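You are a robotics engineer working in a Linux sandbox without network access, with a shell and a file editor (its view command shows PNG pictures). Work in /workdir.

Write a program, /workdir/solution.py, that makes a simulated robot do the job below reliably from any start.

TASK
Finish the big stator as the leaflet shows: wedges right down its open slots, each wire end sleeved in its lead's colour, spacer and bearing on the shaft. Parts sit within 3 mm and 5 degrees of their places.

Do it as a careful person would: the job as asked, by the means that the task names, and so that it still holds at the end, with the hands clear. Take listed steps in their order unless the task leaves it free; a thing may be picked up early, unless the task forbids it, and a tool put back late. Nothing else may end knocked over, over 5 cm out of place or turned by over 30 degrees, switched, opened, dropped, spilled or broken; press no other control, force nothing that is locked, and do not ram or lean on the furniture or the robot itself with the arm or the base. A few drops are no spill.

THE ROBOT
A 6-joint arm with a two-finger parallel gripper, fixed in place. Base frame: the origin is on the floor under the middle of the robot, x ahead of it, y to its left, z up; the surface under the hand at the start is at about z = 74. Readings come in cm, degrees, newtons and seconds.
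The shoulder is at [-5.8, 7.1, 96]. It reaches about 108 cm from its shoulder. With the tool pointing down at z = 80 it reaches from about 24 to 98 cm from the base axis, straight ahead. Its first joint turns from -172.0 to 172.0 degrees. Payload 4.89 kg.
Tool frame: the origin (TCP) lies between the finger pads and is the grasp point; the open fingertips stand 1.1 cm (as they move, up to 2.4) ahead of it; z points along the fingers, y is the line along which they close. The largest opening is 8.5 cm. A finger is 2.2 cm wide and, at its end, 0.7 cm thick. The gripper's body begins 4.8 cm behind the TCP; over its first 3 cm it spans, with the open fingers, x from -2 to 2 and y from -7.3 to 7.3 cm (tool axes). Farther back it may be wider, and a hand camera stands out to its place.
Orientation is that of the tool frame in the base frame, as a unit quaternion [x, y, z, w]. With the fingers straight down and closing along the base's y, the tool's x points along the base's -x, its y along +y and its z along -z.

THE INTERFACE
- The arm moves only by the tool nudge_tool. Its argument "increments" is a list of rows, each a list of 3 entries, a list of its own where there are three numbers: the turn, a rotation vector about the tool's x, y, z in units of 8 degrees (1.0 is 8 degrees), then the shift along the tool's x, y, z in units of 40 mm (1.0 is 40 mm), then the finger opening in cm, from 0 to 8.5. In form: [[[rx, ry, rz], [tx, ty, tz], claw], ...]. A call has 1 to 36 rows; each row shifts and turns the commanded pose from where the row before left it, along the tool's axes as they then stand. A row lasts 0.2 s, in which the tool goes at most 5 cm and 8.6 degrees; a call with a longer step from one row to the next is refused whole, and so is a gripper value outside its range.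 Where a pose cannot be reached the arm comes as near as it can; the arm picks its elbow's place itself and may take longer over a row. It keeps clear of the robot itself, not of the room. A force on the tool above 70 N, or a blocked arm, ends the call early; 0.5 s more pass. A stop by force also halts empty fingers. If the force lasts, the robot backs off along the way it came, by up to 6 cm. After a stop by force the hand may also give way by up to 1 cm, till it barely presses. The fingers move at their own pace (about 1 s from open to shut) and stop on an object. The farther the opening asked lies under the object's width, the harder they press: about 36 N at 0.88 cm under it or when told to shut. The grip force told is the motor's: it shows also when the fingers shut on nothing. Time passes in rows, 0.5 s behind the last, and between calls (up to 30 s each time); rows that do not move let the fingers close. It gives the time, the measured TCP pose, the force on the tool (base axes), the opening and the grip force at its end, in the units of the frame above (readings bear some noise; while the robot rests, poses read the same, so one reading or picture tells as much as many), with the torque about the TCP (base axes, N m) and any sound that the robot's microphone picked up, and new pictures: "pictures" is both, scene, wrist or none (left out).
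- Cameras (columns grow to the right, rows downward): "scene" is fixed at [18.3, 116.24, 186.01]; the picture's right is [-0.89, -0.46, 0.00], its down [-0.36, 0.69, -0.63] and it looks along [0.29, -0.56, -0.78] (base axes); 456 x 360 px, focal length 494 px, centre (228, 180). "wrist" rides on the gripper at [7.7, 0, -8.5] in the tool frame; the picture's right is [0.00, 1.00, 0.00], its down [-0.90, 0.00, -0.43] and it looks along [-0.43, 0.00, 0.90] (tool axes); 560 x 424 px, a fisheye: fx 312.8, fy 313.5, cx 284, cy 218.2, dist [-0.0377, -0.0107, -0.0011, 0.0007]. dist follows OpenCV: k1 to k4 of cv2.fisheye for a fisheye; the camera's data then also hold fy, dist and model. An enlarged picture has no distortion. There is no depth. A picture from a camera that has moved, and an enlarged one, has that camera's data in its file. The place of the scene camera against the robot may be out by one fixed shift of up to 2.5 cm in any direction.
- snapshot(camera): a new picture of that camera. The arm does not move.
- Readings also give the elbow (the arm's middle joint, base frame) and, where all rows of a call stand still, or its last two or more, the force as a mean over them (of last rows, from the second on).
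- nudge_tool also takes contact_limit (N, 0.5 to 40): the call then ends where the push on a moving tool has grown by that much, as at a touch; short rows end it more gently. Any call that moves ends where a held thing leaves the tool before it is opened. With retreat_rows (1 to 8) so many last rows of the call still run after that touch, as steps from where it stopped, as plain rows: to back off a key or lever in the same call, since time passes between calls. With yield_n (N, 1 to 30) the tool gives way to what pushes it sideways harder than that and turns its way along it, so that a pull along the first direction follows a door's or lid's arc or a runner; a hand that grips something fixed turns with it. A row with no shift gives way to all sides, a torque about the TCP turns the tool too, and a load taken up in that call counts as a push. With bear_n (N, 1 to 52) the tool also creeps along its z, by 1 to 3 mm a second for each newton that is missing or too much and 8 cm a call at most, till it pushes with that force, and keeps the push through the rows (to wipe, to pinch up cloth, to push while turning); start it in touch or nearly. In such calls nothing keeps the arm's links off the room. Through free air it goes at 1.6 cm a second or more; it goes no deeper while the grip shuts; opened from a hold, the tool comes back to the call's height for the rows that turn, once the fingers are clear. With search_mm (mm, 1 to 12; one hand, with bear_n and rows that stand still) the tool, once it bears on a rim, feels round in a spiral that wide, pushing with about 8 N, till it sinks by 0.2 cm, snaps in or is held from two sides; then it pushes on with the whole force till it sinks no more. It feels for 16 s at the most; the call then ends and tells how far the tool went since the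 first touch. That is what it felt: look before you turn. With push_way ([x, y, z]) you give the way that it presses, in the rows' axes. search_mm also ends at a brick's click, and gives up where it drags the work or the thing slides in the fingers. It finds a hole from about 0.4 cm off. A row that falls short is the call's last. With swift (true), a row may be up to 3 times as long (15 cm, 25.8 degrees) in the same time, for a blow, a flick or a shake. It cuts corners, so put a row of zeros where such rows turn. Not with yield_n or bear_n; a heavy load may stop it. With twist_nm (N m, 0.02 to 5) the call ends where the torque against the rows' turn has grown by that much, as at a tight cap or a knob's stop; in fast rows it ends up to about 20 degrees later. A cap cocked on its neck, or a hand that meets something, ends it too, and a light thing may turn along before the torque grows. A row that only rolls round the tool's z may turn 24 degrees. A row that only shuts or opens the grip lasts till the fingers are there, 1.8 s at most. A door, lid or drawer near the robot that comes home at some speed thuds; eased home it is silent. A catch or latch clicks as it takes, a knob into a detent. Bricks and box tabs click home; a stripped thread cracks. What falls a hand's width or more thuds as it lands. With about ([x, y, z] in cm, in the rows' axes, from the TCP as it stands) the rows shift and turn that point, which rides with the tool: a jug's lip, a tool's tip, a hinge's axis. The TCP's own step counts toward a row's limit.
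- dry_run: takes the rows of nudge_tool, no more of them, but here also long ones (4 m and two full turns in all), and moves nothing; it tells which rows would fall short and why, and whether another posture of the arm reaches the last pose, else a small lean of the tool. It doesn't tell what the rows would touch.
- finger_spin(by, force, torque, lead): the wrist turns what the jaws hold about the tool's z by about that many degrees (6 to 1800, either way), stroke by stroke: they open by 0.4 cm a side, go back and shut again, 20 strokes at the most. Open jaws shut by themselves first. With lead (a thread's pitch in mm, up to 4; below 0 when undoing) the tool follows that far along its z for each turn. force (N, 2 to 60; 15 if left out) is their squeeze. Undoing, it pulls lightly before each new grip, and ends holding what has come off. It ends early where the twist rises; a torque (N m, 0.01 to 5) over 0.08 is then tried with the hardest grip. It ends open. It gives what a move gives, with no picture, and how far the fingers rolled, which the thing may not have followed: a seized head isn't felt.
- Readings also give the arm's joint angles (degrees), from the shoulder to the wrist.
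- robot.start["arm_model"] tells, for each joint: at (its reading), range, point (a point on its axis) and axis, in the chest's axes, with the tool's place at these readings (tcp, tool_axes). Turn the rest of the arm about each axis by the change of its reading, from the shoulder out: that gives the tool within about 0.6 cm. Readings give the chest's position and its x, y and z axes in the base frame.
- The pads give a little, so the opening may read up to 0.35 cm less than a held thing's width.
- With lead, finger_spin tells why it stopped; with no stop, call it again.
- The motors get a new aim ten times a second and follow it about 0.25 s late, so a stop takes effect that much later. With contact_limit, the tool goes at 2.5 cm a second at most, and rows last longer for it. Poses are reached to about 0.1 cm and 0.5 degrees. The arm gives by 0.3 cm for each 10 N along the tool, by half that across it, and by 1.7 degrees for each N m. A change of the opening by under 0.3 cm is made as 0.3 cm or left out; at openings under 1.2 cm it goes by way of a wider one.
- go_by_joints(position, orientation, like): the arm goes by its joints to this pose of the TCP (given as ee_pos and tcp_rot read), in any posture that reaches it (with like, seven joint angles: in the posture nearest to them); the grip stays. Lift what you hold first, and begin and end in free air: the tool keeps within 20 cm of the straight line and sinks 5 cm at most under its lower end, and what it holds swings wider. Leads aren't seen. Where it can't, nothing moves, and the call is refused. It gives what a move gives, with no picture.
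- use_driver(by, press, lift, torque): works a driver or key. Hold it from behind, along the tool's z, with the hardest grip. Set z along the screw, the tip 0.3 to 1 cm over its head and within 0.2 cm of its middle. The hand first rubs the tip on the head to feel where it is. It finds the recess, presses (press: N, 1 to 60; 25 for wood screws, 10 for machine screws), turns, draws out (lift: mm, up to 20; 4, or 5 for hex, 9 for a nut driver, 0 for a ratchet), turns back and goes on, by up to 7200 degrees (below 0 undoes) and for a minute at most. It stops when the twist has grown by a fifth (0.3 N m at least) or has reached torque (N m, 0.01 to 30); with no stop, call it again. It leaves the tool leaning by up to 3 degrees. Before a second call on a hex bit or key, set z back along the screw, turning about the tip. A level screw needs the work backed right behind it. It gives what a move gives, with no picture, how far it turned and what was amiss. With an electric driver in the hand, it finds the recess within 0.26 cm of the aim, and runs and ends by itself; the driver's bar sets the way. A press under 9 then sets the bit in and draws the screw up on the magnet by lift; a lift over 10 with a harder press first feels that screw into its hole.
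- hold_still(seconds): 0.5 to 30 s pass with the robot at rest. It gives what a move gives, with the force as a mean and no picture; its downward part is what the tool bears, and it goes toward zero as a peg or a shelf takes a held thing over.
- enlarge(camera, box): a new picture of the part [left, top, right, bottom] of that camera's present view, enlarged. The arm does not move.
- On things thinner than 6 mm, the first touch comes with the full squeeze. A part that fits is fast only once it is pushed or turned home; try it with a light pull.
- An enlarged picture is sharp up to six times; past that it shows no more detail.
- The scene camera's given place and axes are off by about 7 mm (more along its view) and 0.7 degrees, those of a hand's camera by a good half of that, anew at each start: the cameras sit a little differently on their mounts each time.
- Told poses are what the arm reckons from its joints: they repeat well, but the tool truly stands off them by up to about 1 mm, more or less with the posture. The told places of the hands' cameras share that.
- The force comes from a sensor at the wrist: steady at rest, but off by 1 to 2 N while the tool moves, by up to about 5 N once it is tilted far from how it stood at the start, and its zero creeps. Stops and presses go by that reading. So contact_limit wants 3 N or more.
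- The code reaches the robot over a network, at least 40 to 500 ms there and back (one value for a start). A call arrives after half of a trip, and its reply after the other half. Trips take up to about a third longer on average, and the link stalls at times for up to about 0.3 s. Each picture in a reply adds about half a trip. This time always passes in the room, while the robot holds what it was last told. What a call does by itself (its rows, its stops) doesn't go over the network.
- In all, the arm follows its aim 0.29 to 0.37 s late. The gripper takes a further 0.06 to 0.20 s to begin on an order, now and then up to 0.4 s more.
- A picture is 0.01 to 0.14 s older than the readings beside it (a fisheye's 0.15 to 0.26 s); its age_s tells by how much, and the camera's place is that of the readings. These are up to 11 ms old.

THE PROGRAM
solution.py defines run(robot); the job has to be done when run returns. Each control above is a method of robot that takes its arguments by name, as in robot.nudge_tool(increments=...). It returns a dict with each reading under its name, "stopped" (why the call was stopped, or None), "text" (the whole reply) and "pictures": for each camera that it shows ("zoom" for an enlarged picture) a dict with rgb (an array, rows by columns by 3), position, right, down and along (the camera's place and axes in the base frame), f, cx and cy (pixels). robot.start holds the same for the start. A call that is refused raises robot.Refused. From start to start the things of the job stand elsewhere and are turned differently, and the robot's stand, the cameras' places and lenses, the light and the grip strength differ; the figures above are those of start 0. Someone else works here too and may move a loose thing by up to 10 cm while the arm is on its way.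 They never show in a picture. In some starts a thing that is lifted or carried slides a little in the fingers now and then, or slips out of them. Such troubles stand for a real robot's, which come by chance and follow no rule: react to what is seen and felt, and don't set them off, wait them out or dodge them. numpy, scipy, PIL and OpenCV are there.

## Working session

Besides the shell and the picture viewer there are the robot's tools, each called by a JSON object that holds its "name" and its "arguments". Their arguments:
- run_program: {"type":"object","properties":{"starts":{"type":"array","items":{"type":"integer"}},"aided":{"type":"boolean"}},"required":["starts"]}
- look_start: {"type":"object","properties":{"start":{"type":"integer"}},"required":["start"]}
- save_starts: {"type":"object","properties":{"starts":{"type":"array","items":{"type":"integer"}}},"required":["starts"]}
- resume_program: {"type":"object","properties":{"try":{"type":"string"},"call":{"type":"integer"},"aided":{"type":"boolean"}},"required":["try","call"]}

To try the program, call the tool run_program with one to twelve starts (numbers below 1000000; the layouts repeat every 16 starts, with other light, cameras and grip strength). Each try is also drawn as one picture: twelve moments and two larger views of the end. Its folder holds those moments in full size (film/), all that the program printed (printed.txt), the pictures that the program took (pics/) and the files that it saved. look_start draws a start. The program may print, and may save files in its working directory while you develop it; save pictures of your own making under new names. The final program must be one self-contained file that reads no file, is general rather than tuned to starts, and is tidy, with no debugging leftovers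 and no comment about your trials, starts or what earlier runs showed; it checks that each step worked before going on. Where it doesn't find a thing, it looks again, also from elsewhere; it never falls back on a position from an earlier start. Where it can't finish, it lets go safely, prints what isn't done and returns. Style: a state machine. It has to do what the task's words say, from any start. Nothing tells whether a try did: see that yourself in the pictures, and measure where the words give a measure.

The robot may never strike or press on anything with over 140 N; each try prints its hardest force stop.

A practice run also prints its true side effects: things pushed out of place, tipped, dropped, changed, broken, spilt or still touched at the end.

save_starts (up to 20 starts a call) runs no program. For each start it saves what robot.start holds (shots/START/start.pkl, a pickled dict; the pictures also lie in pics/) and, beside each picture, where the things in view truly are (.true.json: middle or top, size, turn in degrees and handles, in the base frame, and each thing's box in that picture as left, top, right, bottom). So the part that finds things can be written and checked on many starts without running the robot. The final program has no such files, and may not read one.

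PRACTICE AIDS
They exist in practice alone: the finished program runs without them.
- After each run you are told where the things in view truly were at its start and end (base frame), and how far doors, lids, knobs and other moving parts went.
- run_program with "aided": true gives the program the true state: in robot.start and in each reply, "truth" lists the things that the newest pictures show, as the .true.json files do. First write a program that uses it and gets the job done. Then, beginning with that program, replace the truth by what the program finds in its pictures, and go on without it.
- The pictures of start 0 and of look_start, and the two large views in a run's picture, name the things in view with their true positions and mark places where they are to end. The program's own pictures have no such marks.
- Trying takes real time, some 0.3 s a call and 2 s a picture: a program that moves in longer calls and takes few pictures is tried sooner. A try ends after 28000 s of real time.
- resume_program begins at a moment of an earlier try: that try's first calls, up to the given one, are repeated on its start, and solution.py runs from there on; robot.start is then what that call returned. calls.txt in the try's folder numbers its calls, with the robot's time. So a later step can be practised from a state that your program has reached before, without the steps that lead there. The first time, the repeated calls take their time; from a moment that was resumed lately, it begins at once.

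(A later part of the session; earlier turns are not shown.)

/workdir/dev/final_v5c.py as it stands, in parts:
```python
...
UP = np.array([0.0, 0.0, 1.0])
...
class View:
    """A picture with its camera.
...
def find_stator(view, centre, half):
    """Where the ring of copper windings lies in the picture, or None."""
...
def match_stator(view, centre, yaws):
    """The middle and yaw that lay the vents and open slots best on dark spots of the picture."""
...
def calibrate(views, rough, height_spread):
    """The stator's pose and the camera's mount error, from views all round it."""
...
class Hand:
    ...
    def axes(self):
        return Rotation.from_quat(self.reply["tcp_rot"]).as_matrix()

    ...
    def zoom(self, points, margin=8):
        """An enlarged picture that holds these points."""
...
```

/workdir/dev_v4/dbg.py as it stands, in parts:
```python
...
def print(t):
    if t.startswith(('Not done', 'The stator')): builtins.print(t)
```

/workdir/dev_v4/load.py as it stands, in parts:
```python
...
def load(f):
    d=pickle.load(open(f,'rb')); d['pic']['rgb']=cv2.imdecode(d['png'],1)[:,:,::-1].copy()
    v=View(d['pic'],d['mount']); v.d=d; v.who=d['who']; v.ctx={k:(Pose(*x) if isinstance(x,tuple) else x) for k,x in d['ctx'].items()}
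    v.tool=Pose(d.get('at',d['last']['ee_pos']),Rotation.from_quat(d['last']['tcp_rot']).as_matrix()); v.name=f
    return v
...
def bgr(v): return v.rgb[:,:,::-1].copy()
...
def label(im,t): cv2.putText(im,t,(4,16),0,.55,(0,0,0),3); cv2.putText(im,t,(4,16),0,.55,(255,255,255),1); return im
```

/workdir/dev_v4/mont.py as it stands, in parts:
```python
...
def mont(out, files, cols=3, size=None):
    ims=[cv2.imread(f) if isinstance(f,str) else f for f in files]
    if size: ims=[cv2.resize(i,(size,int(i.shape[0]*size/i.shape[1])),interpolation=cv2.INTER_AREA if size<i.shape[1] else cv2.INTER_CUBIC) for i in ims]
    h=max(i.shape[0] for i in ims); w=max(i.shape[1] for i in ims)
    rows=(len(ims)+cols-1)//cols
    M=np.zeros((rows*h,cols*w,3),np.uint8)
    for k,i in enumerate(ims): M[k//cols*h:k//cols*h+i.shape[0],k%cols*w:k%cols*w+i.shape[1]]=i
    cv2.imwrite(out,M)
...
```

```bash
cd /workdir; cat dev/p3_hand.py; cat dev/build.sh dev/load.py dev/x0.py 2>/dev/null | head -120
```

```text
# ---------------------------------------------------------------- the hand

FINGER_HALF = 1.1
FLAT_LEAN = 60.0  # of the tool, where it takes a lying part by its end


def finger_reach(opening):
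    """How far the fingertips stand ahead of the TCP."""
    return 2.38 - 5.7 + np.sqrt(5.7 ** 2 - (opening / 2 - 0.62) ** 2)


def swing_of(place, yaw):
    """The yaw against the way from the robot, counted so that the last joint doesn't pass its limit."""
    return wrap(yaw - bearing_of(place) + 10) - 10


@lru_cache
def hand_hull(opening):
    """Points that fill the fingers with their gap, the body and the camera, in the tool frame."""
    def slab(x, y, z, spacing):
        across = (np.linspace(*span, int(np.ptp(span) / spacing) + 2) for span in (x, y))
        return np.stack(np.meshgrid(*across, z), -1).reshape(-1, 3)

    slabs = [slab((3, 11.5), (-2.5, 2.5), (-7, -9, -11), 1.0)]
    for behind in np.r_[0:8:0.8, 8:25:1.5]:
        wide = max(opening / 2 + np.interp(behind, [0, 1.6, 2.5, 7.2], [0.7, 0.9, 2.0, 3.1]),
                   np.interp(behind, [2.5, 7.2, 10, 17], [0, 6.0, 7.3, 5.5]))
        deep = np.interp(behind, [1.8, 4, 7.2, 10, 13], [FINGER_HALF, 1.8, 2.0, 3.8, 5.0])
        slabs.append(slab((-deep, deep), (-wide, wide), finger_reach(opening) - behind, max(0.4, behind / 7)))
    return np.vstack(slabs)


@dataclass
class Grasp:
    """A way to take a part, given in a level frame at the part. With no opening, it drags the part."""
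    at: np.ndarray
    yaw: float
    lean: float
    opening: float
    liking: float

    def stop(self, part):
        return part(self.at), part.yaw + self.yaw, self.lean


def standing_grasps(kind, opening):
    """The ways to take a standing part by its top."""
    yaws = range(0, 360, 180 if kind is WEDGE else 10)
    for yaw, lean, aside in product(yaws, (0, -5, -10, -15, -20, 10, 20), (0, -0.6, 0.6) if kind.slender else [0]):
        tip = pointing_down(yaw, lean) @ [aside, 0, finger_reach(kind.width)]
        askew = abs(wrap(yaw, 180)) * kind.slender
        yield Grasp(UP * (kind.height - kind.held) - tip, yaw, lean, opening,
                    -0.04 * abs(lean) - 0.02 * askew - abs(aside))


def fallen_grasps(kind, extent, flat, on_table):
    """The ways to take a fallen part that reaches `extent` to either side along x."""
    def grasp(ahead, yaw, lean, opening, liking):
        inset = 0.5 if opening and lean < FLAT_LEAN else 0.0
        corner = [-np.sign(lean) * (FINGER_HALF - inset), 0, finger_reach(opening)]
        return Grasp(ahead * heading(0) - pointing_down(yaw, lean) @ corner, yaw, lean, opening, liking)

    long = extent > 0.6
    if flat:
        yield grasp(extent - 0.7, 0, FLAT_LEAN, 1.8, 0.9)
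        yield grasp(0.7 - extent, 180, FLAT_LEAN, 1.8, 0.9)
    for yaw, lean in product(range(0, 360, 180 if long else 20), (0, -15, 15, -30, 30, 45)):
        liking = -0.018 * abs(lean)
        for ahead in np.linspace(-1, 1, 5) * (extent - 0.3 + 0.7 * (lean == 0)) if long else [0]:
            yield grasp(ahead, yaw, lean, kind.width + 1.4, liking - 0.15 * abs(ahead))
            yield grasp(ahead, yaw, lean, kind.width + 0.8, liking - 0.15 * abs(ahead) - 0.5)
        if extent > 1.4:
            yield grasp(0, yaw + 90, lean, kind.height + 1.0, liking - 1.5)
    if long or not kind.slender:
        for yaw, lean, ahead in product(range(0, 360, 30), (0, 15, 30, 45), {-0.6 * extent, 0, 0.6 * extent}):
            yield grasp(ahead, yaw, lean, 0, (-0.6 if on_table else -1.2) - 0.15 * abs(ahead) - 0.01 * lean)


class Hand:
    """Moves the tool in the base frame and takes calibrated pictures."""

    STIFFNESS = 22.0  # N per cm along the tool
    WIDEST = 8.5
    CAMERA_AT = np.array([7.7, 0.0, -8.37])
    FLANGE, WRIST_LINK, WRIST_ASIDE, ARM = 24.2, 10.0, 13.4, 81.5

    def __init__(self, robot):
        self.robot = robot
        self.reply = robot.start
        self.opening = self.WIDEST
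        self.zero = 0.0
        self.mount = np.zeros(7)
        self.base = np.add(robot.start["chest position"], robot.start["arm_model"]["point"][0])
        self.lens = robot.start["pictures"]["wrist"]
        self.camera = Pose(self.CAMERA_AT, self.axes.T @ View(self.lens).axes)
        self.offsets = []
        self.view(self.lens)

    @property
    def at(self):
        return np.array(self.reply["ee_pos"]) - np.mean(self.offsets, 0)

    @property
    def axes(self):
        return Rotation.from_quat(self.reply["tcp_rot"]).as_matrix()

    @property
    def pose(self):
        return Pose(self.at, self.axes)

    @property
    def yaw(self):
        return bearing_of(np.cross(self.axes[:, 1], UP))

    @property
    def lean(self):
        z = self.axes[:, 2]
        return float(np.degrees(np.arctan2(-z @ heading(self.yaw), -z[2])))

    @property
    def width(self):
        return self.reply["gripper_width"]

    @property
    def push(self):
        return self.reply["force"][2] - self.zero

    @property
    def holds(self):
        return self.opening == 0 and self.width > 0.12

    def wrist(self, place, yaw, lean):
        """The middles of the three wrist joints with the tool at this stop."""
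        along = pointing_down(yaw, lean)[:, 2]
        last = place - self.FLANGE * along
        out = last - self.base
        left = heading(bearing_of(out) + np.degrees(np.arccos(min(self.WRIST_ASIDE / np.hypot(*out[:2]), 1))))
        middle = last + self.WRIST_LINK * unit(np.cross(left, along))
        return np.array([middle - self.WRIST_ASIDE * left, middle, last])

    def roll(self, place, yaw, lean):
        """The last joint's angle with the tool at this stop."""
        _, middle, last = self.wrist(place, yaw, lean)
        return bearing_of((middle - last) @ pointing_down(yaw, lean))

    def spare_reach(self, place, yaw, lean):
        return self.ARM - np.linalg.norm(self.wrist(place, yaw, lean)[0] - self.base)

    def within_reach(self, place, yaw, lean):
        """The stop, drawn toward the robot as far as the arm needs."""
        while self.spare_reach(place, yaw, lean) < 0.3 and np.hypot(*place[:2]) > 40:
            place = place - 0.25 * heading(bearing_of(place))
        return place, yaw, lean

    def send(self, rows, **options):
        """Runs the rows; tells whether they ran to their end."""
        for i in range(0, len(rows), 36):
            self.reply = self.robot.nudge_tool(increments=rows[i:i + 36], **options)
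            moved(self, options)  #dbg
            if self.reply["stopped"]:
                return False
        return True

    def row(self, rotvec=(0, 0, 0), shift=(0, 0, 0)):
        return [[float(a) / 8 for a in rotvec], [float(s) / 4 for s in shift], float(self.opening)]

    def travel(self, *stops, pace=3.2):
        """Goes in straight lines through the stops, each (place, yaw, lean)."""
        at, axes, lean = self.at, self.axes, self.lean
        yaw = bearing_of(at) + swing_of(at, self.yaw)
        rows = []
        for place, to_yaw, to_lean in stops:
            to_yaw = bearing_of(place) + swing_of(place, to_yaw)
            n = int(max(np.linalg.norm(place - at) / pace, np.hypot(to_yaw - yaw, to_lean - lean) / 7.0)) + 1
            for k in range(1, n + 1):
                then = pointing_down(yaw + (to_yaw - yaw) * k / n, lean + (to_lean - lean) * k / n)
                rotvec = Rotation.from_matrix(axes.T @ then).as_rotvec(degrees=True)
                rows.append(self.row(rotvec, axes.T @ (place - at) / n))
                axes = then
            at, yaw, lean = place, to_yaw, to_lean
        held = self.width if self.holds else 0
        if not self.send(rows + [self.row()]):
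            raise Retry("it slipped out" if self.width < held - 0.1 else "the arm was stopped on its way")

    def shift(self, *legs, pace=0.5, rest=1, **options):
        """Shifts the tool by one leg after the other (base axes), `pace` cm a row."""
        rows = []
        for leg in legs:
            n = int(np.linalg.norm(leg) / pace - 1e-6) + 1
            rows += [self.row(shift=self.axes.T @ leg / n)] * n
        return self.send(rows + [self.row()] * rest, **options)

    def settle(self, goal, within=0.04):
        """Brings the TCP exactly to the goal, in free air, and takes the force there as zero.

        The joints stick on small steps, so each correction rides on the same small loop.
        """
        aside = 0.4 * heading(bearing_of(goal) + 90)
        for _ in range(6):
            self.shift(0.6 * UP + aside, goal - self.at - aside, -0.6 * UP, pace=0.4, rest=2)
            error = goal - self.at
            if np.hypot(*error[:2]) < within and abs(error[2]) < 2 * within:
                break
        self.zero = self.reply["force"][2]
        log("  settle", _ + 1, error)  #dbg

    def press(self, height, most):
        """Lowers the TCP to the height against up to `most` newtons; tells how much way is left."""
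        free = True
        for _ in range(60):
            left, before = self.at[2] - height, self.at[2]
            if left < 0.04 or self.push > most:
                break
            if free:
                free = self.shift(-UP * left, pace=0.1 if left < 1.5 else 0.2, rest=2, contact_limit=4)
            else:
                step = np.clip(min(left, (most - self.push) / self.STIFFNESS), 0.12, 0.3)
                self.shift(-UP * step, pace=0.15, rest=2)
                free = self.push < 2.5 and before - self.at[2] > 0.6 * step
            log("  press", self.at[2] - height, self.push)  #dbg
        return self.at[2] - height

    def feel_down(self, depth):
        """Lowers the tool by up to `depth` till it touches something; tells whether it did."""
        return not self.shift(-UP * depth, pace=0.15, rest=2, contact_limit=4)

    def relax(self):
        """Takes the push off what the tool rests on."""
        for _ in range(3):
            if self.push > 2:
                self.shift(UP * self.push / self.STIFFNESS, rest=2)

    def grip(self, opening):
        self.opening = opening
        self.send([self.row()])

    def viewpoint(self, target, distance, yaw, lean):
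        """The stop from which the camera looks straight at the target."""
        axes = pointing_down(yaw, lean)
        return target - axes @ self.camera(UP * distance), yaw, lean

    def view(self, picture):
        """The picture as a view. Its camera also shows how far the TCP's reading is offset."""
        view = View(picture, self.mount)
        self.offsets.append(self.reply["ee_pos"] + self.axes @ self.CAMERA_AT - view.told_at)
        shown(view, self)  #dbg
        return view

    def look(self):
        return self.view(self.robot.snapshot(camera="wrist")["pictures"]["wrist"])

    def zoom(self, points, margin=8):
        """An enlarged picture that holds these points."""
        camera = self.pose @ self.camera
        now = dict(self.lens, position=camera.at, **dict(zip(("right", "down", "along"), camera.axes.T)))
        pixels = View(now, self.mount).project(np.reshape(points, (-1, 3)))
        size = np.array(self.lens["rgb"].shape[1::-1])
        half = min(max(np.ptp(pixels, axis=0).max() / 2 + margin, 47), size.min() / 2)
        middle = np.clip((pixels.min(0) + pixels.max(0)) / 2, half, size - half)
        frame = [int(v) for v in (*(middle - half), *(middle + half))]
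        return self.view(self.robot.enlarge(camera="wrist", box=frame)["pictures"]["zoom"])
#!/bin/sh
# build.sh [final|extra.py]
cd /workdir/dev
if [ "$1" = final ]; then cat p1_vision.py p2_parts.py p3_hand.py p4_job.py | grep -v '#dbg' > ../solution.py
else cat p1_vision.py p2_parts.py p3_hand.py p4_job.py dbg.py $1 > ../solution.py; fi
python3 -c "import ast;ast.parse(open('/workdir/solution.py').read())"
import pickle,sys,glob,os,time
exec(''.join(open('/workdir/dev/'+f).read() for f in ('p1_vision.py','p2_parts.py','p3_hand.py')))
sys.path.insert(0,'/workdir/dev'); from mont import mont
np.set_printoptions(precision=2,suppress=True,linewidth=200)
def log(*a): pass
def load(f):
    d=pickle.load(open(f,'rb')); d['pic']['rgb']=cv2.imdecode(d['png'],1)[:,:,::-1].copy()
    v=View(d['pic'],d['mount']); v.d=d; v.who=d['who']; v.ctx={k:(Pose(*x) if isinstance(x,tuple) else x) for k,x in d['ctx'].items()}
    v.tool=Pose(d.get('at',d['last']['ee_pos']),Rotation.from_quat(d['last']['tcp_rot']).as_matrix()); v.name=f
    return v
def views(run,who=None,task=None,state=None):
    for f in sorted(glob.glob(run+'/v*.pkl')):
        d=pickle.load(open(f,'rb'))
        if (who is None or d['who'] in who) and (task is None or task in (d['ctx'].get('task') or '')) and (state is None or d['ctx'].get('state') in state): yield load(f)
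def bgr(v): return v.rgb[:,:,::-1].copy()
def dots(im,px,c=(0,0,255),r=1):
    for u in np.reshape(px,(-1,2)): cv2.circle(im,(int((u[0]-.5)*16),int((u[1]-.5)*16)),r*16,c,-1,cv2.LINE_AA,4)
def label(im,t): cv2.putText(im,t,(4,16),0,.55,(0,0,0),3); cv2.putText(im,t,(4,16),0,.55,(255,255,255),1); return im

import pickle
def keep(name, v, h=None):
    cv2.imwrite(name+'.png', v.rgb[:,:,::-1]); pickle.dump(dict(pic=v.picture, mount=None if h is None else h.mount, last=None if h is None else {k:x for k,x in h.reply.items() if k!='pictures'}), open(name+'.pkl','wb'))
def say(h, tag):
    r=h.reply; print(tag, r['time_s'], r['ee_pos'], 'F',r['force'], 'w',r['gripper_width'], r['finger_force'], r['stopped'], [l for l in r['text'].split('\n') if l.split(':')[0] not in ('time_s','ee_pos','tcp_rot','force','mean force','wrist_torque','gripper_width','finger_force','joint angles','elbow','chest position','chest axes',"joints allow a turn about the tool's z of")])
def scene(h, name, X, half=38):
    u=View(h.robot.start['pictures']['scene']).project(X)
    r=h.robot.enlarge(camera='scene', box=[int(u[0]-half),int(u[1]-half*.8),int(u[0]+half),int(u[1]+half*.8)])
    cv2.imwrite(name+'.png', r['pictures']['zoom']['rgb'][:,:,::-1])
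def setup(robot):
    h=Hand(robot)
    c=find_stator(View(robot.start['pictures']['scene']), np.array([45,0,81.]), 90); az=bearing_of(c)
    h.travel(viewpoint(c,40,az,8)); c=find_stator(h.look(),c,15); c[2]=80.45
    V=[]
    for yaw,lean,d in [(0,10,28),(-80,0,26),(0,-20,28),(80,0,26)]:
        h.travel(viewpoint(c+UP,d,az+yaw,lean)); V.append(h.zoom(np.vstack([circle(c,7.3,12)[0],c+UP*9])))
    c,yaw,h.mount,*_=calibrate(V,c); print(c,yaw,h.mount)
    return h,c,yaw
def resumed(robot):
    robot.start['pictures']={k:robot.snapshot(camera=k)['pictures'][k] for k in('wrist','scene')}
    return Hand(robot)
```

```bash
cd /workdir; ls runs/034_start108/ runs/034_start108/pics | head -40; cat runs/034_start108/pics/004_zoom.json; cat runs/034_start108/printed.txt | head; ls shots | wc -l; ls shots | head -50 | tr '\n' ' '; df -h . | tail -1; nproc; cat dev/dbg.py
```

```text
runs/034_start108/:
calls.txt
film
film.png
pics
printed.txt
solution.py

runs/034_start108/pics:
000_scene.json
000_scene.png
000_wrist.json
000_wrist.png
001_scene.json
001_scene.png
003_wrist.json
003_wrist.png
005_zoom.json
005_zoom.png
008_zoom.json
008_zoom.png
010_zoom.json
010_zoom.png
013_zoom.json
013_zoom.png
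021_wrist.json
021_wrist.png
024_wrist.json
024_wrist.png
028_wrist.json
028_wrist.png
031_wrist.json
031_wrist.png
035_wrist.json
035_wrist.png
039_wrist.json
039_wrist.png
043_wrist.json
043_wrist.png
047_wrist.json
wedge at 60 degrees: it slipped out
blue sleeve: it doesn't go down
The stator is finished.
36
0 1 10 11 12 13 14 15 16 17 18 19 2 20 21 22 23 24 25 26 27 28 29 3 30 31 32 33 34 35 4 5 6 7 8 9 /dev/vda        252G  9.8G   72G  13% /
2


# ---- development only
import pickle, sys as _sys
np.set_printoptions(precision=2, suppress=True, linewidth=220)
_LOG = []; _N = [0]; _CTX = {}
def _f(a):
    if isinstance(a, (float, np.floating)): return '%.2f' % a
    if isinstance(a, Pose): return '%s/%s' % (a.at, Rotation.from_matrix(a.axes).as_rotvec(degrees=True).round(1))
    if isinstance(a, list): return str(np.array(a))
    return str(a)
def log(*a):
    with open('log.txt', 'a') as f: f.write(' '.join(_f(x) for x in a) + '\n')
def moved(h, options):
    r = h.reply
    extra = [l for l in r['text'].split('\n') if l and not l.startswith("stops so far") and l.split(':')[0] not in ('time_s','ee_pos','tcp_rot','force','mean force','wrist_torque','gripper_width','finger_force','joint angles','elbow','chest position','chest axes',"joints allow a turn about the tool's z of")]
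    log('     .', '%.0f' % r['time_s'], h.at, 'y%.1f l%.1f' % (h.yaw, h.lean), 'F', np.array(r['force']), 'w', r['gripper_width'], options or '', ' | '.join(extra).replace("the force on the tool changed by as much as was asked; the commanded pose now lies on the row's line","CONTACT")[:110])
def shown(v, h):
    _N[0] += 1; name = 'v%03d' % _N[0]
    who = _sys._getframe(3).f_code.co_name
    ok, jpg = cv2.imencode('.png', v.rgb[:, :, ::-1])
    pic = {k: x for k, x in v.picture.items() if k != 'rgb'}
    pickle.dump(dict(pic=pic, png=jpg, mount=h.mount, who=who, last={k: x for k, x in h.reply.items() if k not in ('pictures', 'arm_model')}, at=h.at, ctx=_ctx()), open(name + '.pkl', 'wb'))
    log('     #', name, who)
    return v
_JOB = [None]
def note(job, state): _JOB[0] = job; _CTX['state'] = state
def _ctx():
    j = _JOB[0]; c = dict(_CTX)
    if j is None: return c
    k = dict(task=j.task and j.task.name, tint=j.table and j.table.tint, stator=j.stator, held=j.held, part=j.part if isinstance(j.part, Pose) else None, mouth=j.mouth)
    c.update({a: (x.at, x.axes) if isinstance(x, Pose) else x for a, x in k.items()})
    return c
_TRUTH = [None]; _ALL = []
def _things(T):
    if isinstance(T, dict): T = T.get('things', sum([v for v in T.values() if isinstance(v, list)], []))
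    return T or []
def log_strays(j):
    seen = {}
    for T in _ALL[-len(j.stations):]:
        for t in _things(T):
            if (j.task.colour + ' ' + j.task.kind.name).strip() in t['name'] and 'block' not in t['name']:
                c = np.array(t['centre'], float)
                if not any(np.linalg.norm(a + UP * h / 2 - c) < .6 and r > .3 for a, h, r in j.table.posts()): seen.setdefault(tuple(c), [t, 0])[1] += 1
    for c, (t, n) in seen.items(): log('  STRAY', np.array(c), 'tilt', t.get('tilt'), 'yaw', t.get('yaw'), 'views', n, 'polar', list(j.table.polar(np.array(c))))
    pickle.dump(dict(posts=j.table.posts(), truth=[t for t, n in seen.values()], last=_N[0], n=len(j.stations), kind=j.task.kind.name, stator=(j.stator.at, j.stator.axes)), open('s%03d.pkl' % _N[0], 'wb'))
class _Proxy:
    def __init__(s, r): s._r = r; s.start = r.start; s.Refused = r.Refused
    def __getattr__(s, k):
        f = getattr(s._r, k)
        def g(**a):
            o = f(**a)
            if k in ('snapshot', 'enlarge'): _TRUTH[0] = o.get('truth'); _ALL.append(o.get('truth'))
            return o
        return g
def truth_near(h, pose, name):
    T = _TRUTH[0]
    if not T: return
    if isinstance(T, dict): T = T.get('things', sum([v for v in T.values() if isinstance(v, list)], []))
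    T = [t for t in T if name in t['name'] and 'block' not in t['name']]
    if not T: return log('  truth none')
    t = min(T, key=lambda t: np.linalg.norm(np.array(t['centre']) - pose.at))
    log('  truth', pose.inverse()(np.array(t['centre'])), 'tilt', t.get('tilt'), 'yaw', t.get('yaw'))
_run = run
def run(robot): _run(_Proxy(robot))
import builtins
def print(t):
    if t.startswith(('Not done', 'The stator')): builtins.print(t)cat: runs/034_start108/pics/004_zoom.json: No such file or directory
```

```bash
cd /workdir; cat runs/034_start108/pics/005_zoom.json; echo; cat runs/034_start108/pics/003_wrist.json; echo; ls runs | tr '\n' ' '; cat dev/mont.py
```

```text
{"position": [62.73, 32.53, 108.48], "right": [-0.4664, 0.8846, 0.0027], "down": [0.8521, 0.4484, 0.2699], "along": [0.2376, 0.1282, -0.9629], "f": 966.4, "cx": 283.5, "cy": 313.5, "age_s": 0.198}
{"position": [60.32, 34.07, 119.13], "right": [-0.4905, 0.8714, -0.001], "down": [0.831, 0.4681, 0.3004], "along": [0.2623, 0.1465, -0.9539], "f": 312.8, "cx": 284.0, "cy": 218.2, "fy": 313.5, "dist": [-0.0377, -0.0107, -0.0011, 0.0007], "model": "fisheye", "age_s": 0.19}
002_start0 003_start0 004_start0 005_start0 006_start0 008_start0 008_start1 008_start2 008_start3 008_start4 008_start5 008_start6 008_start7 009_start10 009_start11 009_start12 009_start13 009_start14 009_start15 009_start8 009_start9 010_start0 011_start0 012_start0 013_start0 014_start0 015_start0 016_start0 017_start0 018_start0 019_start16 019_start17 019_start18 019_start19 019_start20 019_start21 020_start16 020_start17 020_start18 020_start22 020_start23 020_start24 020_start25 020_start26 021_start18 022_start27 022_start28 022_start29 022_start30 022_start31 022_start32 023_start28 024_start28 025_start28 025_start30 025_start33 025_start34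 026_start35 026_start36 026_start37 026_start38 027_start28 027_start30 027_start35 027_start37 028_start30 028_start35 029_start30 029_start35 030_start16 030_start18 030_start23 030_start27 030_start29 030_start32 030_start42 030_start49 031_start18 031_start51 031_start52 031_start53 031_start54 031_start56 031_start57 031_start60 031_start62 031_start63 032_start54 033_start18 034_start100 034_start101 034_start102 034_start103 034_start104 034_start105 034_start106 034_start107 034_start108 034_start109 034_start110 034_start111 import sys, cv2, numpy as np
def mont(out, files, cols=3, size=None):
    ims=[cv2.imread(f) if isinstance(f,str) else f for f in files]
    if size: ims=[cv2.resize(i,(size,int(i.shape[0]*size/i.shape[1])),interpolation=cv2.INTER_AREA if size<i.shape[1] else cv2.INTER_CUBIC) for i in ims]
    h=max(i.shape[0] for i in ims); w=max(i.shape[1] for i in ims)
    rows=(len(ims)+cols-1)//cols
    M=np.zeros((rows*h,cols*w,3),np.uint8)
    for k,i in enumerate(ims): M[k//cols*h:k//cols*h+i.shape[0],k%cols*w:k%cols*w+i.shape[1]]=i
    cv2.imwrite(out,M)
if __name__=='__main__':
    mont(sys.argv[1], sys.argv[4:], int(sys.argv[2]), int(sys.argv[3]) or None)
```

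```bash
cd /workdir; cat > dev/pics.py <<'EOF'
# exec after load.py: views from the pics/ folder of any run
import json
def pic(f):
    d=json.load(open(f[:-4]+'.json')); d['rgb']=cv2.imread(f)[:,:,::-1].copy(); v=View(d); v.name=f; return v
def survey_pics(run):
    fs=sorted(glob.glob(run+'/pics/*.png'))
    w=[f for f in fs if f.endswith('wrist.png') and not f.endswith('000_wrist.png')]
    z=[f for f in fs if f.endswith('zoom.png')]
    return pic(w[0]),[pic(f) for f in z[:4]]
EOF
cat > dev/t40.py <<'EOF'
exec(open('/workdir/dev/load.py').read()); exec(open('/workdir/dev/pics.py').read())
for run in ['runs/034_start108','runs/034_start111','runs/034_start100']:
    o,V=survey_pics(run)
    c=o.at+o.axes[:,2]*40; c[2]=81
    rough=find_stator(o,c,30)-UP*.55
    print(run,rough)
    for v in V:
        S=[match_stator(v,rough,[y])[0] for y in np.arange(0,360,1.5)]
        S=np.array(S); i=S.argmax(); 
        print(i*1.5, np.array([S[(i+40*k+np.arange(-2,3))%240].max() for k in range(6)]))
mont('m.png',[bgr(v) for run in ['runs/034_start108','runs/034_start111'] for v in survey_pics(run)[1]],4,450)
EOF
python3 dev/t40.py
```

```text
runs/034_start108 [69.31 35.73 80.45]
300.0 [0.37 0.36 0.35 0.3  0.28 0.34]
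1.5 [0.43 0.37 0.31 0.32 0.37 0.42]
60.0 [0.34 0.27 0.26 0.28 0.31 0.34]
0.0 [0.4  0.36 0.36 0.31 0.35 0.36]
runs/034_start111 [64.83 41.75 80.45]
0.0 [0.4  0.35 0.28 0.27 0.3  0.35]
0.0 [0.43 0.37 0.31 0.3  0.33 0.39]
0.0 [0.37 0.37 0.31 0.26 0.29 0.32]
0.0 [0.44 0.4  0.36 0.32 0.31 0.38]
runs/034_start100 [64.16 31.37 80.45]
0.0 [0.4  0.33 0.32 0.26 0.3  0.35]
0.0 [0.44 0.4  0.37 0.34 0.31 0.37]
0.0 [0.38 0.33 0.3  0.27 0.32 0.35]
0.0 [0.44 0.42 0.38 0.36 0.37 0.4 ]
```

View /workdir/m.png

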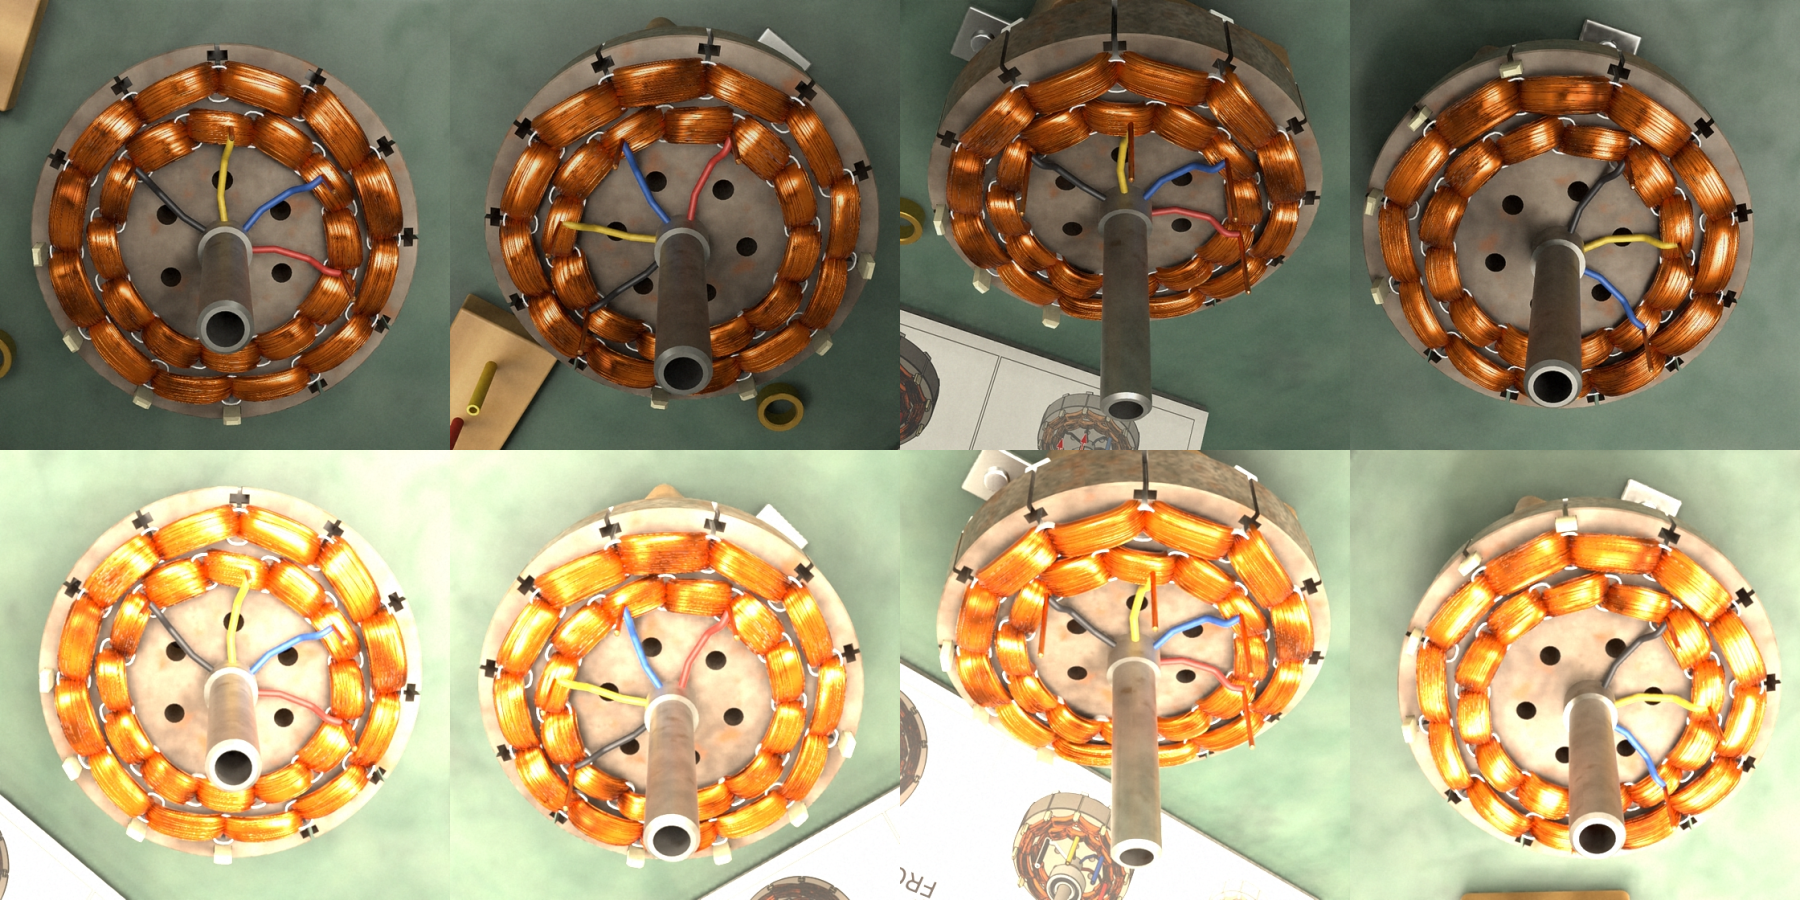

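{"name": "save_starts", "arguments": {"starts": [112,113,114,115,116,117,118,119,120,121,122,123,124,125,126,127,128,129,130,131]}}

```text
shots/112: start.pkl, pics/000_scene.true.json, pics/000_wrist.true.json
shots/113: start.pkl, pics/000_scene.true.json, pics/000_wrist.true.json
shots/114: start.pkl, pics/000_scene.true.json, pics/000_wrist.true.json
shots/115: start.pkl, pics/000_scene.true.json, pics/000_wrist.true.json
shots/116: start.pkl, pics/000_scene.true.json, pics/000_wrist.true.json
shots/117: start.pkl, pics/000_scene.true.json, pics/000_wrist.true.json
shots/118: start.pkl, pics/000_scene.true.json, pics/000_wrist.true.json
shots/119: start.pkl, pics/000_scene.true.json, pics/000_wrist.true.json
shots/120: start.pkl, pics/000_scene.true.json, pics/000_wrist.true.json
shots/121: start.pkl, pics/000_scene.true.json, pics/000_wrist.true.json
shots/122: start.pkl, pics/000_scene.true.json, pics/000_wrist.true.json
shots/123: start.pkl, pics/000_scene.true.json, pics/000_wrist.true.json
shots/124: start.pkl, pics/000_scene.true.json, pics/000_wrist.true.json
shots/125: start.pkl, pics/000_scene.true.json, pics/000_wrist.true.json
shots/126: start.pkl, pics/000_scene.true.json, pics/000_wrist.true.json
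shots/127: start.pkl, pics/000_scene.true.json, pics/000_wrist.true.json
shots/128: start.pkl, pics/000_scene.true.json, pics/000_wrist.true.json
shots/129: start.pkl, pics/000_scene.true.json, pics/000_wrist.true.json
shots/130: start.pkl, pics/000_scene.true.json, pics/000_wrist.true.json
shots/131: start.pkl, pics/000_scene.true.json, pics/000_wrist.true.json
```

```bash
cd /workdir; cat > dev/t41.py <<'EOF'
exec(open('/workdir/dev/load.py').read()); exec(open('/workdir/dev/pics.py').read())
runs={}
for r in sorted(glob.glob('runs/0[123]*')):
    if int(r[5:8])<19 or r[5:8] in('032','033'): continue
    if len(glob.glob(r+'/pics/*zoom.png'))>=4: runs[int(r.split('start')[1])]=r
out={}
for s,run in sorted(runs.items()):
    o,V=survey_pics(run)
    c=o.at+o.axes[:,2]*40; c[2]=81
    try:
        rough=find_stator(o,c,30)-UP*.55
        st,m=calibrate(V,rough,2.0)
    except Exception as e: print(s,run,'fail',e); continue
    out[s]=(run,st.at,st.yaw,m)
    print(s,run,st.at,round(st.yaw,1),np.median(o.rgb.reshape(-1,3),0))
pickle.dump(out,open('dev/cal.pkl','wb'))
EOF
time python3 dev/t41.py
```

```text
16 runs/030_start16 [64.44 46.4  80.31] -0.1 [125. 140. 129.]
17 runs/020_start17 [74.36 26.53 80.45] -0.1 [125. 135. 112.]
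18 runs/031_start18 [69.53 31.5  80.47] -0.0 [108. 117. 105.]
19 runs/019_start19 [64.59 31.57 80.33] -0.1 [120. 131. 113.]
20 runs/019_start20 [64.56 31.35 80.45] -0.0 [113. 123. 107.]
21 runs/019_start21 [69.56 31.51 80.59] 0.1 [116. 127. 101.]
22 runs/020_start22 [69.41 46.52 80.52] 0.1 [145. 157. 140.]
23 runs/030_start23 [69.57 41.54 80.33] 0.0 [126. 134. 111.]
24 runs/020_start24 [69.42 26.49 80.44] 0.1 [ 98. 110.  92.]
25 runs/020_start25 [64.48 36.39 80.31] -0.0 [ 98. 107.  92.]
26 runs/020_start26 [62.17 43.18 80.52] 45.1 [162. 170. 146.]
27 runs/030_start27 [ 64.62 -23.45  80.57] -0.1 [113. 126. 115.]
28 runs/027_start28 [69.46 36.47 80.43] 0.1 [100. 105.  91.]
29 runs/030_start29 [64.62 46.52 80.52] -0.0 [118. 132. 122.]
30 runs/029_start30 [64.44 36.48 80.42] 0.0 [ 96. 111.  98.]
31 runs/022_start31 [64.5  41.43 80.5 ] 0.1 [139. 151. 128.]
32 runs/030_start32 [64.34 46.57 80.45] -0.0 [123. 142. 128.]
33 runs/025_start33 [74.55 26.4  80.5 ] -0.0 [133. 145. 124.]
34 runs/025_start34 [69.49 31.58 80.56] 0.1 [128. 142. 130.]
35 runs/029_start35 [64.52 31.54 80.36] -0.1 [109. 120. 103.]
36 runs/026_start36 [64.6  31.6  80.49] 0.2 [127. 133. 114.]
37 runs/027_start37 [69.57 31.53 80.48] -0.0 [113. 132. 118.]
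38 runs/026_start38 [69.58 46.48 80.48] -0.0 [102. 115.  96.]
42 runs/030_start42 [62.26 43.18 80.41] 45.0 [123. 133. 112.]
49 runs/030_start49 [74.56 26.6  80.49] -0.0 [104. 113.  96.]
51 runs/031_start51 [64.53 31.41 80.49] 0.0 [102. 115. 107.]
52 runs/031_start52 [64.5  31.48 80.49] 0.1 [ 96. 105.  92.]
53 runs/031_start53 [69.55 31.5  80.46] -0.0 [115. 139. 126.]
54 runs/031_start54 [69.43 46.48 80.37] 0.0 [116. 131. 119.]
56 runs/031_start56 [69.43 26.48 80.49] 0.0 [107. 126. 111.]
57 runs/031_start57 [64.47 36.56 80.44] 0.0 [ 93. 105.  94.]
60 runs/031_start60 [69.39 36.65 80.43] 0.2 [ 93. 106.  93.]
62 runs/031_start62 [64.47 36.49 80.38] 0.0 [111. 122. 103.]
63 runs/031_start63 [64.5  41.43 80.47] 0.0 [102. 115.  98.]
100 runs/034_start100 [64.54 31.43 80.45] 0.0 [141. 159. 150.]
101 runs/034_start101 [69.49 31.56 80.45] 0.1 [152. 158. 136.]
102 runs/034_start102 [69.42 46.54 80.5 ] 0.2 [137. 138. 117.]
103 runs/034_start103 [69.57 41.48 80.46] 0.1 [114. 132. 123.]
104 runs/034_start104 [69.55 26.44 80.37] -0.0 [117. 133. 116.]
105 runs/034_start105 [64.4  36.51 80.42] 0.1 [103. 113.  95.]
106 runs/034_start106 [62.3  43.18 80.49] 45.1 [117. 132. 116.]
107 runs/034_start107 [ 64.45 -23.53  80.42] -0.0 [137. 151. 136.]
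108 runs/034_start108 [69.5  36.35 80.49] -59.9 [100. 111.  94.]
109 runs/034_start109 [64.42 46.59 80.43] 0.1 [89. 99. 86.]
110 runs/034_start110 [64.62 36.48 80.42] 0.0 [102. 115. 103.]
111 runs/034_start111 [64.45 41.51 80.4 ] 0.1 [231. 243. 203.]
real	0m17.376s
user	0m25.516s
sys	0m0.332s
```

{"name": "save_starts", "arguments": {"starts": [132,133,134,135,136,137,138,139,140,141,142,143,144,145,146,147,148,149,150,151]}}

```text
shots/132: start.pkl, pics/000_scene.true.json, pics/000_wrist.true.json
shots/133: start.pkl, pics/000_scene.true.json, pics/000_wrist.true.json
shots/134: start.pkl, pics/000_scene.true.json, pics/000_wrist.true.json
shots/135: start.pkl, pics/000_scene.true.json, pics/000_wrist.true.json
shots/136: start.pkl, pics/000_scene.true.json, pics/000_wrist.true.json
shots/137: start.pkl, pics/000_scene.true.json, pics/000_wrist.true.json
shots/138: start.pkl, pics/000_scene.true.json, pics/000_wrist.true.json
shots/139: start.pkl, pics/000_scene.true.json, pics/000_wrist.true.json
shots/140: start.pkl, pics/000_scene.true.json, pics/000_wrist.true.json
shots/141: start.pkl, pics/000_scene.true.json, pics/000_wrist.true.json
shots/142: start.pkl, pics/000_scene.true.json, pics/000_wrist.true.json
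shots/143: start.pkl, pics/000_scene.true.json, pics/000_wrist.true.json
shots/144: start.pkl, pics/000_scene.true.json, pics/000_wrist.true.json
shots/145: start.pkl, pics/000_scene.true.json, pics/000_wrist.true.json
shots/146: start.pkl, pics/000_scene.true.json, pics/000_wrist.true.json
shots/147: start.pkl, pics/000_scene.true.json, pics/000_wrist.true.json
shots/148: start.pkl, pics/000_scene.true.json, pics/000_wrist.true.json
shots/149: start.pkl, pics/000_scene.true.json, pics/000_wrist.true.json
shots/150: start.pkl, pics/000_scene.true.json, pics/000_wrist.true.json
shots/151: start.pkl, pics/000_scene.true.json, pics/000_wrist.true.json
```

{"name": "save_starts", "arguments": {"starts": [152,153,154,155,156,157,158,159,160,161,162,163,164,165,166,167,168,169,170,171]}}

```text
shots/152: start.pkl, pics/000_scene.true.json, pics/000_wrist.true.json
shots/153: start.pkl, pics/000_scene.true.json, pics/000_wrist.true.json
shots/154: start.pkl, pics/000_scene.true.json, pics/000_wrist.true.json
shots/155: start.pkl, pics/000_scene.true.json, pics/000_wrist.true.json
shots/156: start.pkl, pics/000_scene.true.json, pics/000_wrist.true.json
shots/157: start.pkl, pics/000_scene.true.json, pics/000_wrist.true.json
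shots/158: start.pkl, pics/000_scene.true.json, pics/000_wrist.true.json
shots/159: start.pkl, pics/000_scene.true.json, pics/000_wrist.true.json
shots/160: start.pkl, pics/000_scene.true.json, pics/000_wrist.true.json
shots/161: start.pkl, pics/000_scene.true.json, pics/000_wrist.true.json
shots/162: start.pkl, pics/000_scene.true.json, pics/000_wrist.true.json
shots/163: start.pkl, pics/000_scene.true.json, pics/000_wrist.true.json
shots/164: start.pkl, pics/000_scene.true.json, pics/000_wrist.true.json
shots/165: start.pkl, pics/000_scene.true.json, pics/000_wrist.true.json
shots/166: start.pkl, pics/000_scene.true.json, pics/000_wrist.true.json
shots/167: start.pkl, pics/000_scene.true.json, pics/000_wrist.true.json
shots/168: start.pkl, pics/000_scene.true.json, pics/000_wrist.true.json
shots/169: start.pkl, pics/000_scene.true.json, pics/000_wrist.true.json
shots/170: start.pkl, pics/000_scene.true.json, pics/000_wrist.true.json
shots/171: start.pkl, pics/000_scene.true.json, pics/000_wrist.true.json
```

{"name": "save_starts", "arguments": {"starts": [172,173,174,175,176,177,178,179,180,181,182,183,184,185,186,187,188,189,190,191]}}

```text
shots/172: start.pkl, pics/000_scene.true.json, pics/000_wrist.true.json
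shots/173: start.pkl, pics/000_scene.true.json, pics/000_wrist.true.json
shots/174: start.pkl, pics/000_scene.true.json, pics/000_wrist.true.json
shots/175: start.pkl, pics/000_scene.true.json, pics/000_wrist.true.json
shots/176: start.pkl, pics/000_scene.true.json, pics/000_wrist.true.json
shots/177: start.pkl, pics/000_scene.true.json, pics/000_wrist.true.json
shots/178: start.pkl, pics/000_scene.true.json, pics/000_wrist.true.json
shots/179: start.pkl, pics/000_scene.true.json, pics/000_wrist.true.json
shots/180: start.pkl, pics/000_scene.true.json, pics/000_wrist.true.json
shots/181: start.pkl, pics/000_scene.true.json, pics/000_wrist.true.json
shots/182: start.pkl, pics/000_scene.true.json, pics/000_wrist.true.json
shots/183: start.pkl, pics/000_scene.true.json, pics/000_wrist.true.json
shots/184: start.pkl, pics/000_scene.true.json, pics/000_wrist.true.json
shots/185: start.pkl, pics/000_scene.true.json, pics/000_wrist.true.json
shots/186: start.pkl, pics/000_scene.true.json, pics/000_wrist.true.json
shots/187: start.pkl, pics/000_scene.true.json, pics/000_wrist.true.json
shots/188: start.pkl, pics/000_scene.true.json, pics/000_wrist.true.json
shots/189: start.pkl, pics/000_scene.true.json, pics/000_wrist.true.json
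shots/190: start.pkl, pics/000_scene.true.json, pics/000_wrist.true.json
shots/191: start.pkl, pics/000_scene.true.json, pics/000_wrist.true.json
```

{"name": "save_starts", "arguments": {"starts": [192,193,194,195,196,197,198,199,200,201,202,203,204,205,206,207,208,209,210,211]}}

```text
shots/192: start.pkl, pics/000_scene.true.json, pics/000_wrist.true.json
shots/193: start.pkl, pics/000_scene.true.json, pics/000_wrist.true.json
shots/194: start.pkl, pics/000_scene.true.json, pics/000_wrist.true.json
shots/195: start.pkl, pics/000_scene.true.json, pics/000_wrist.true.json
shots/196: start.pkl, pics/000_scene.true.json, pics/000_wrist.true.json
shots/197: start.pkl, pics/000_scene.true.json, pics/000_wrist.true.json
shots/198: start.pkl, pics/000_scene.true.json, pics/000_wrist.true.json
shots/199: start.pkl, pics/000_scene.true.json, pics/000_wrist.true.json
shots/200: start.pkl, pics/000_scene.true.json, pics/000_wrist.true.json
shots/201: start.pkl, pics/000_scene.true.json, pics/000_wrist.true.json
shots/202: start.pkl, pics/000_scene.true.json, pics/000_wrist.true.json
shots/203: start.pkl, pics/000_scene.true.json, pics/000_wrist.true.json
shots/204: start.pkl, pics/000_scene.true.json, pics/000_wrist.true.json
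shots/205: start.pkl, pics/000_scene.true.json, pics/000_wrist.true.json
shots/206: start.pkl, pics/000_scene.true.json, pics/000_wrist.true.json
shots/207: start.pkl, pics/000_scene.true.json, pics/000_wrist.true.json
shots/208: start.pkl, pics/000_scene.true.json, pics/000_wrist.true.json
shots/209: start.pkl, pics/000_scene.true.json, pics/000_wrist.true.json
shots/210: start.pkl, pics/000_scene.true.json, pics/000_wrist.true.json
shots/211: start.pkl, pics/000_scene.true.json, pics/000_wrist.true.json
```

```bash
cd /workdir; cat > dev/t42.py <<'EOF'
exec(open('/workdir/dev/load.py').read()); exec(open('/workdir/dev/pics.py').read())
rows=[]
fs=[(int(f.split('/')[1]),f) for f in glob.glob('shots/*/pics/000_wrist.png')]+[(s,'runs/034_start%d/pics/000_wrist.png'%s) for s in range(100,112)]
for s,f in fs:
    w=cv2.imread(f)[:,:,::-1]; sc=cv2.imread(f.replace('wrist','scene'))[:,:,::-1]
    rows.append((np.median(w[:250,:,1]),s,np.median(w[:250].reshape(-1,3),0),np.median(sc.reshape(-1,3),0),(w.max(-1)>250).mean(),f))
rows.sort(key=lambda r:r[0])
print([ (r[1],int(r[0])) for r in rows])
for r in rows[:6]+rows[-12:]: print(r[1:5])
ims=[]
for r in rows[:4]+rows[-8:]:
    ims+= [label(cv2.imread(r[-1]),str(r[1])),cv2.imread(r[-1].replace('wrist','scene'))]
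mont('m.png',ims,6,320)
EOF
python3 dev/t42.py
```

```text
[(127, 85), (142, 88), (162, 98), (5, 98), (124, 98), (182, 100), (30, 101), (157, 101), (109, 101), (141, 102), (152, 103), (143, 104), (178, 107), (185, 107), (110, 107), (183, 108), (159, 109), (28, 109), (8, 110), (11, 111), (129, 111), (176, 112), (9, 112), (198, 112), (117, 113), (179, 114), (23, 116), (35, 116), (120, 116), (18, 116), (16, 116), (174, 118), (21, 118), (169, 119), (211, 119), (138, 120), (161, 120), (163, 122), (108, 122), (173, 123), (121, 123), (204, 124), (171, 124), (181, 125), (14, 125), (12, 125), (155, 125), (25, 126), (197, 126), (208, 126), (105, 126), (165, 127), (201, 127), (194, 129), (27, 129), (13, 129), (147, 130), (172, 130), (149, 130), (205, 131), (199, 131), (154, 131), (153, 131), (190, 132), (136, 132), (166, 132), (135, 132), (202, 134), (203, 134), (126, 134), (125, 134), (122, 134), (148, 134), (104, 134), (180, 135), (170, 135), (177, 136), (145, 137), (144, 137), (164, 137), (140, 137), (2, 138), (128, 138), (115, 138), (209, 139), (112, 140), (29, 140), (167, 140), (175, 141), (131, 141), (195, 141), (4, 141), (34, 141), (134, 142), (188, 142), (20, 142), (106, 142), (19, 143), (150, 143), (192, 143), (186, 143), (151, 144), (116, 144), (1, 144), (102, 144), (184, 145), (24, 145), (123, 145), (207, 146), (133, 146), (146, 146), (196, 147), (33, 148), (132, 148), (210, 148), (7, 148), (15, 148), (160, 149), (139, 149), (0, 149), (206, 149), (158, 150), (118, 150), (32, 150), (189, 151), (130, 153), (187, 153), (191, 153), (26, 154), (193, 155), (168, 156), (137, 157), (113, 157), (119, 159), (200, 159), (156, 160), (6, 160), (17, 162), (10, 164), (31, 165), (3, 169), (103, 169), (114, 173), (100, 175), (107, 179), (22, 182), (101, 197), (111, 236)]
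(127, array([94., 85., 76.]), array([ 92., 106., 101.]), np.float64(0.0))
(142, array([82., 88., 76.]), array([90., 98., 87.]), np.float64(0.0))
(162, array([102.,  98.,  85.]), array([136., 151., 142.]), np.float64(9.265498652291105e-05))
(5, array([102.,  98.,  83.]), array([120., 131., 107.]), np.float64(0.0))
(124, array([107.,  98.,  86.]), array([124., 136., 122.]), np.float64(0.0))
(182, array([ 90., 100.,  94.]), array([ 94., 107.,  94.]), np.float64(3.790431266846361e-05))
(6, array([146., 160., 139.]), array([133., 147., 130.]), np.float64(0.0003495619946091644))
(17, array([146., 162., 139.]), array([109., 127., 108.]), np.float64(0.002455357142857143))
(10, array([143., 164., 138.]), array([106., 118., 101.]), np.float64(0.06390667115902965))
(31, array([148., 165., 140.]), array([128., 133., 113.]), np.float64(0.05373146900269542))
(3, array([155., 169., 142.]), array([144., 154., 129.]), np.float64(0.011981974393530997))
(103, array([144., 169., 157.]), array([135., 157., 146.]), np.float64(0.02379127358490566))
(114, array([155., 173., 151.]), array([116., 131., 114.]), np.float64(0.058494777628032346))
(100, array([148., 175., 172.]), array([108., 124., 117.]), np.float64(0.05163830862533693))
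(107, array([157., 179., 163.]), array([105., 116., 107.]), np.float64(0.015776617250673853))
(22, array([162., 182., 164.]), array([138., 152., 133.]), np.float64(0.0002063679245283019))
(101, array([193., 197., 169.]), array([122., 137., 121.]), np.float64(0.03837601078167116))
(111, array([217., 236., 194.]), array([85., 97., 81.]), np.float64(0.1896900269541779))
```

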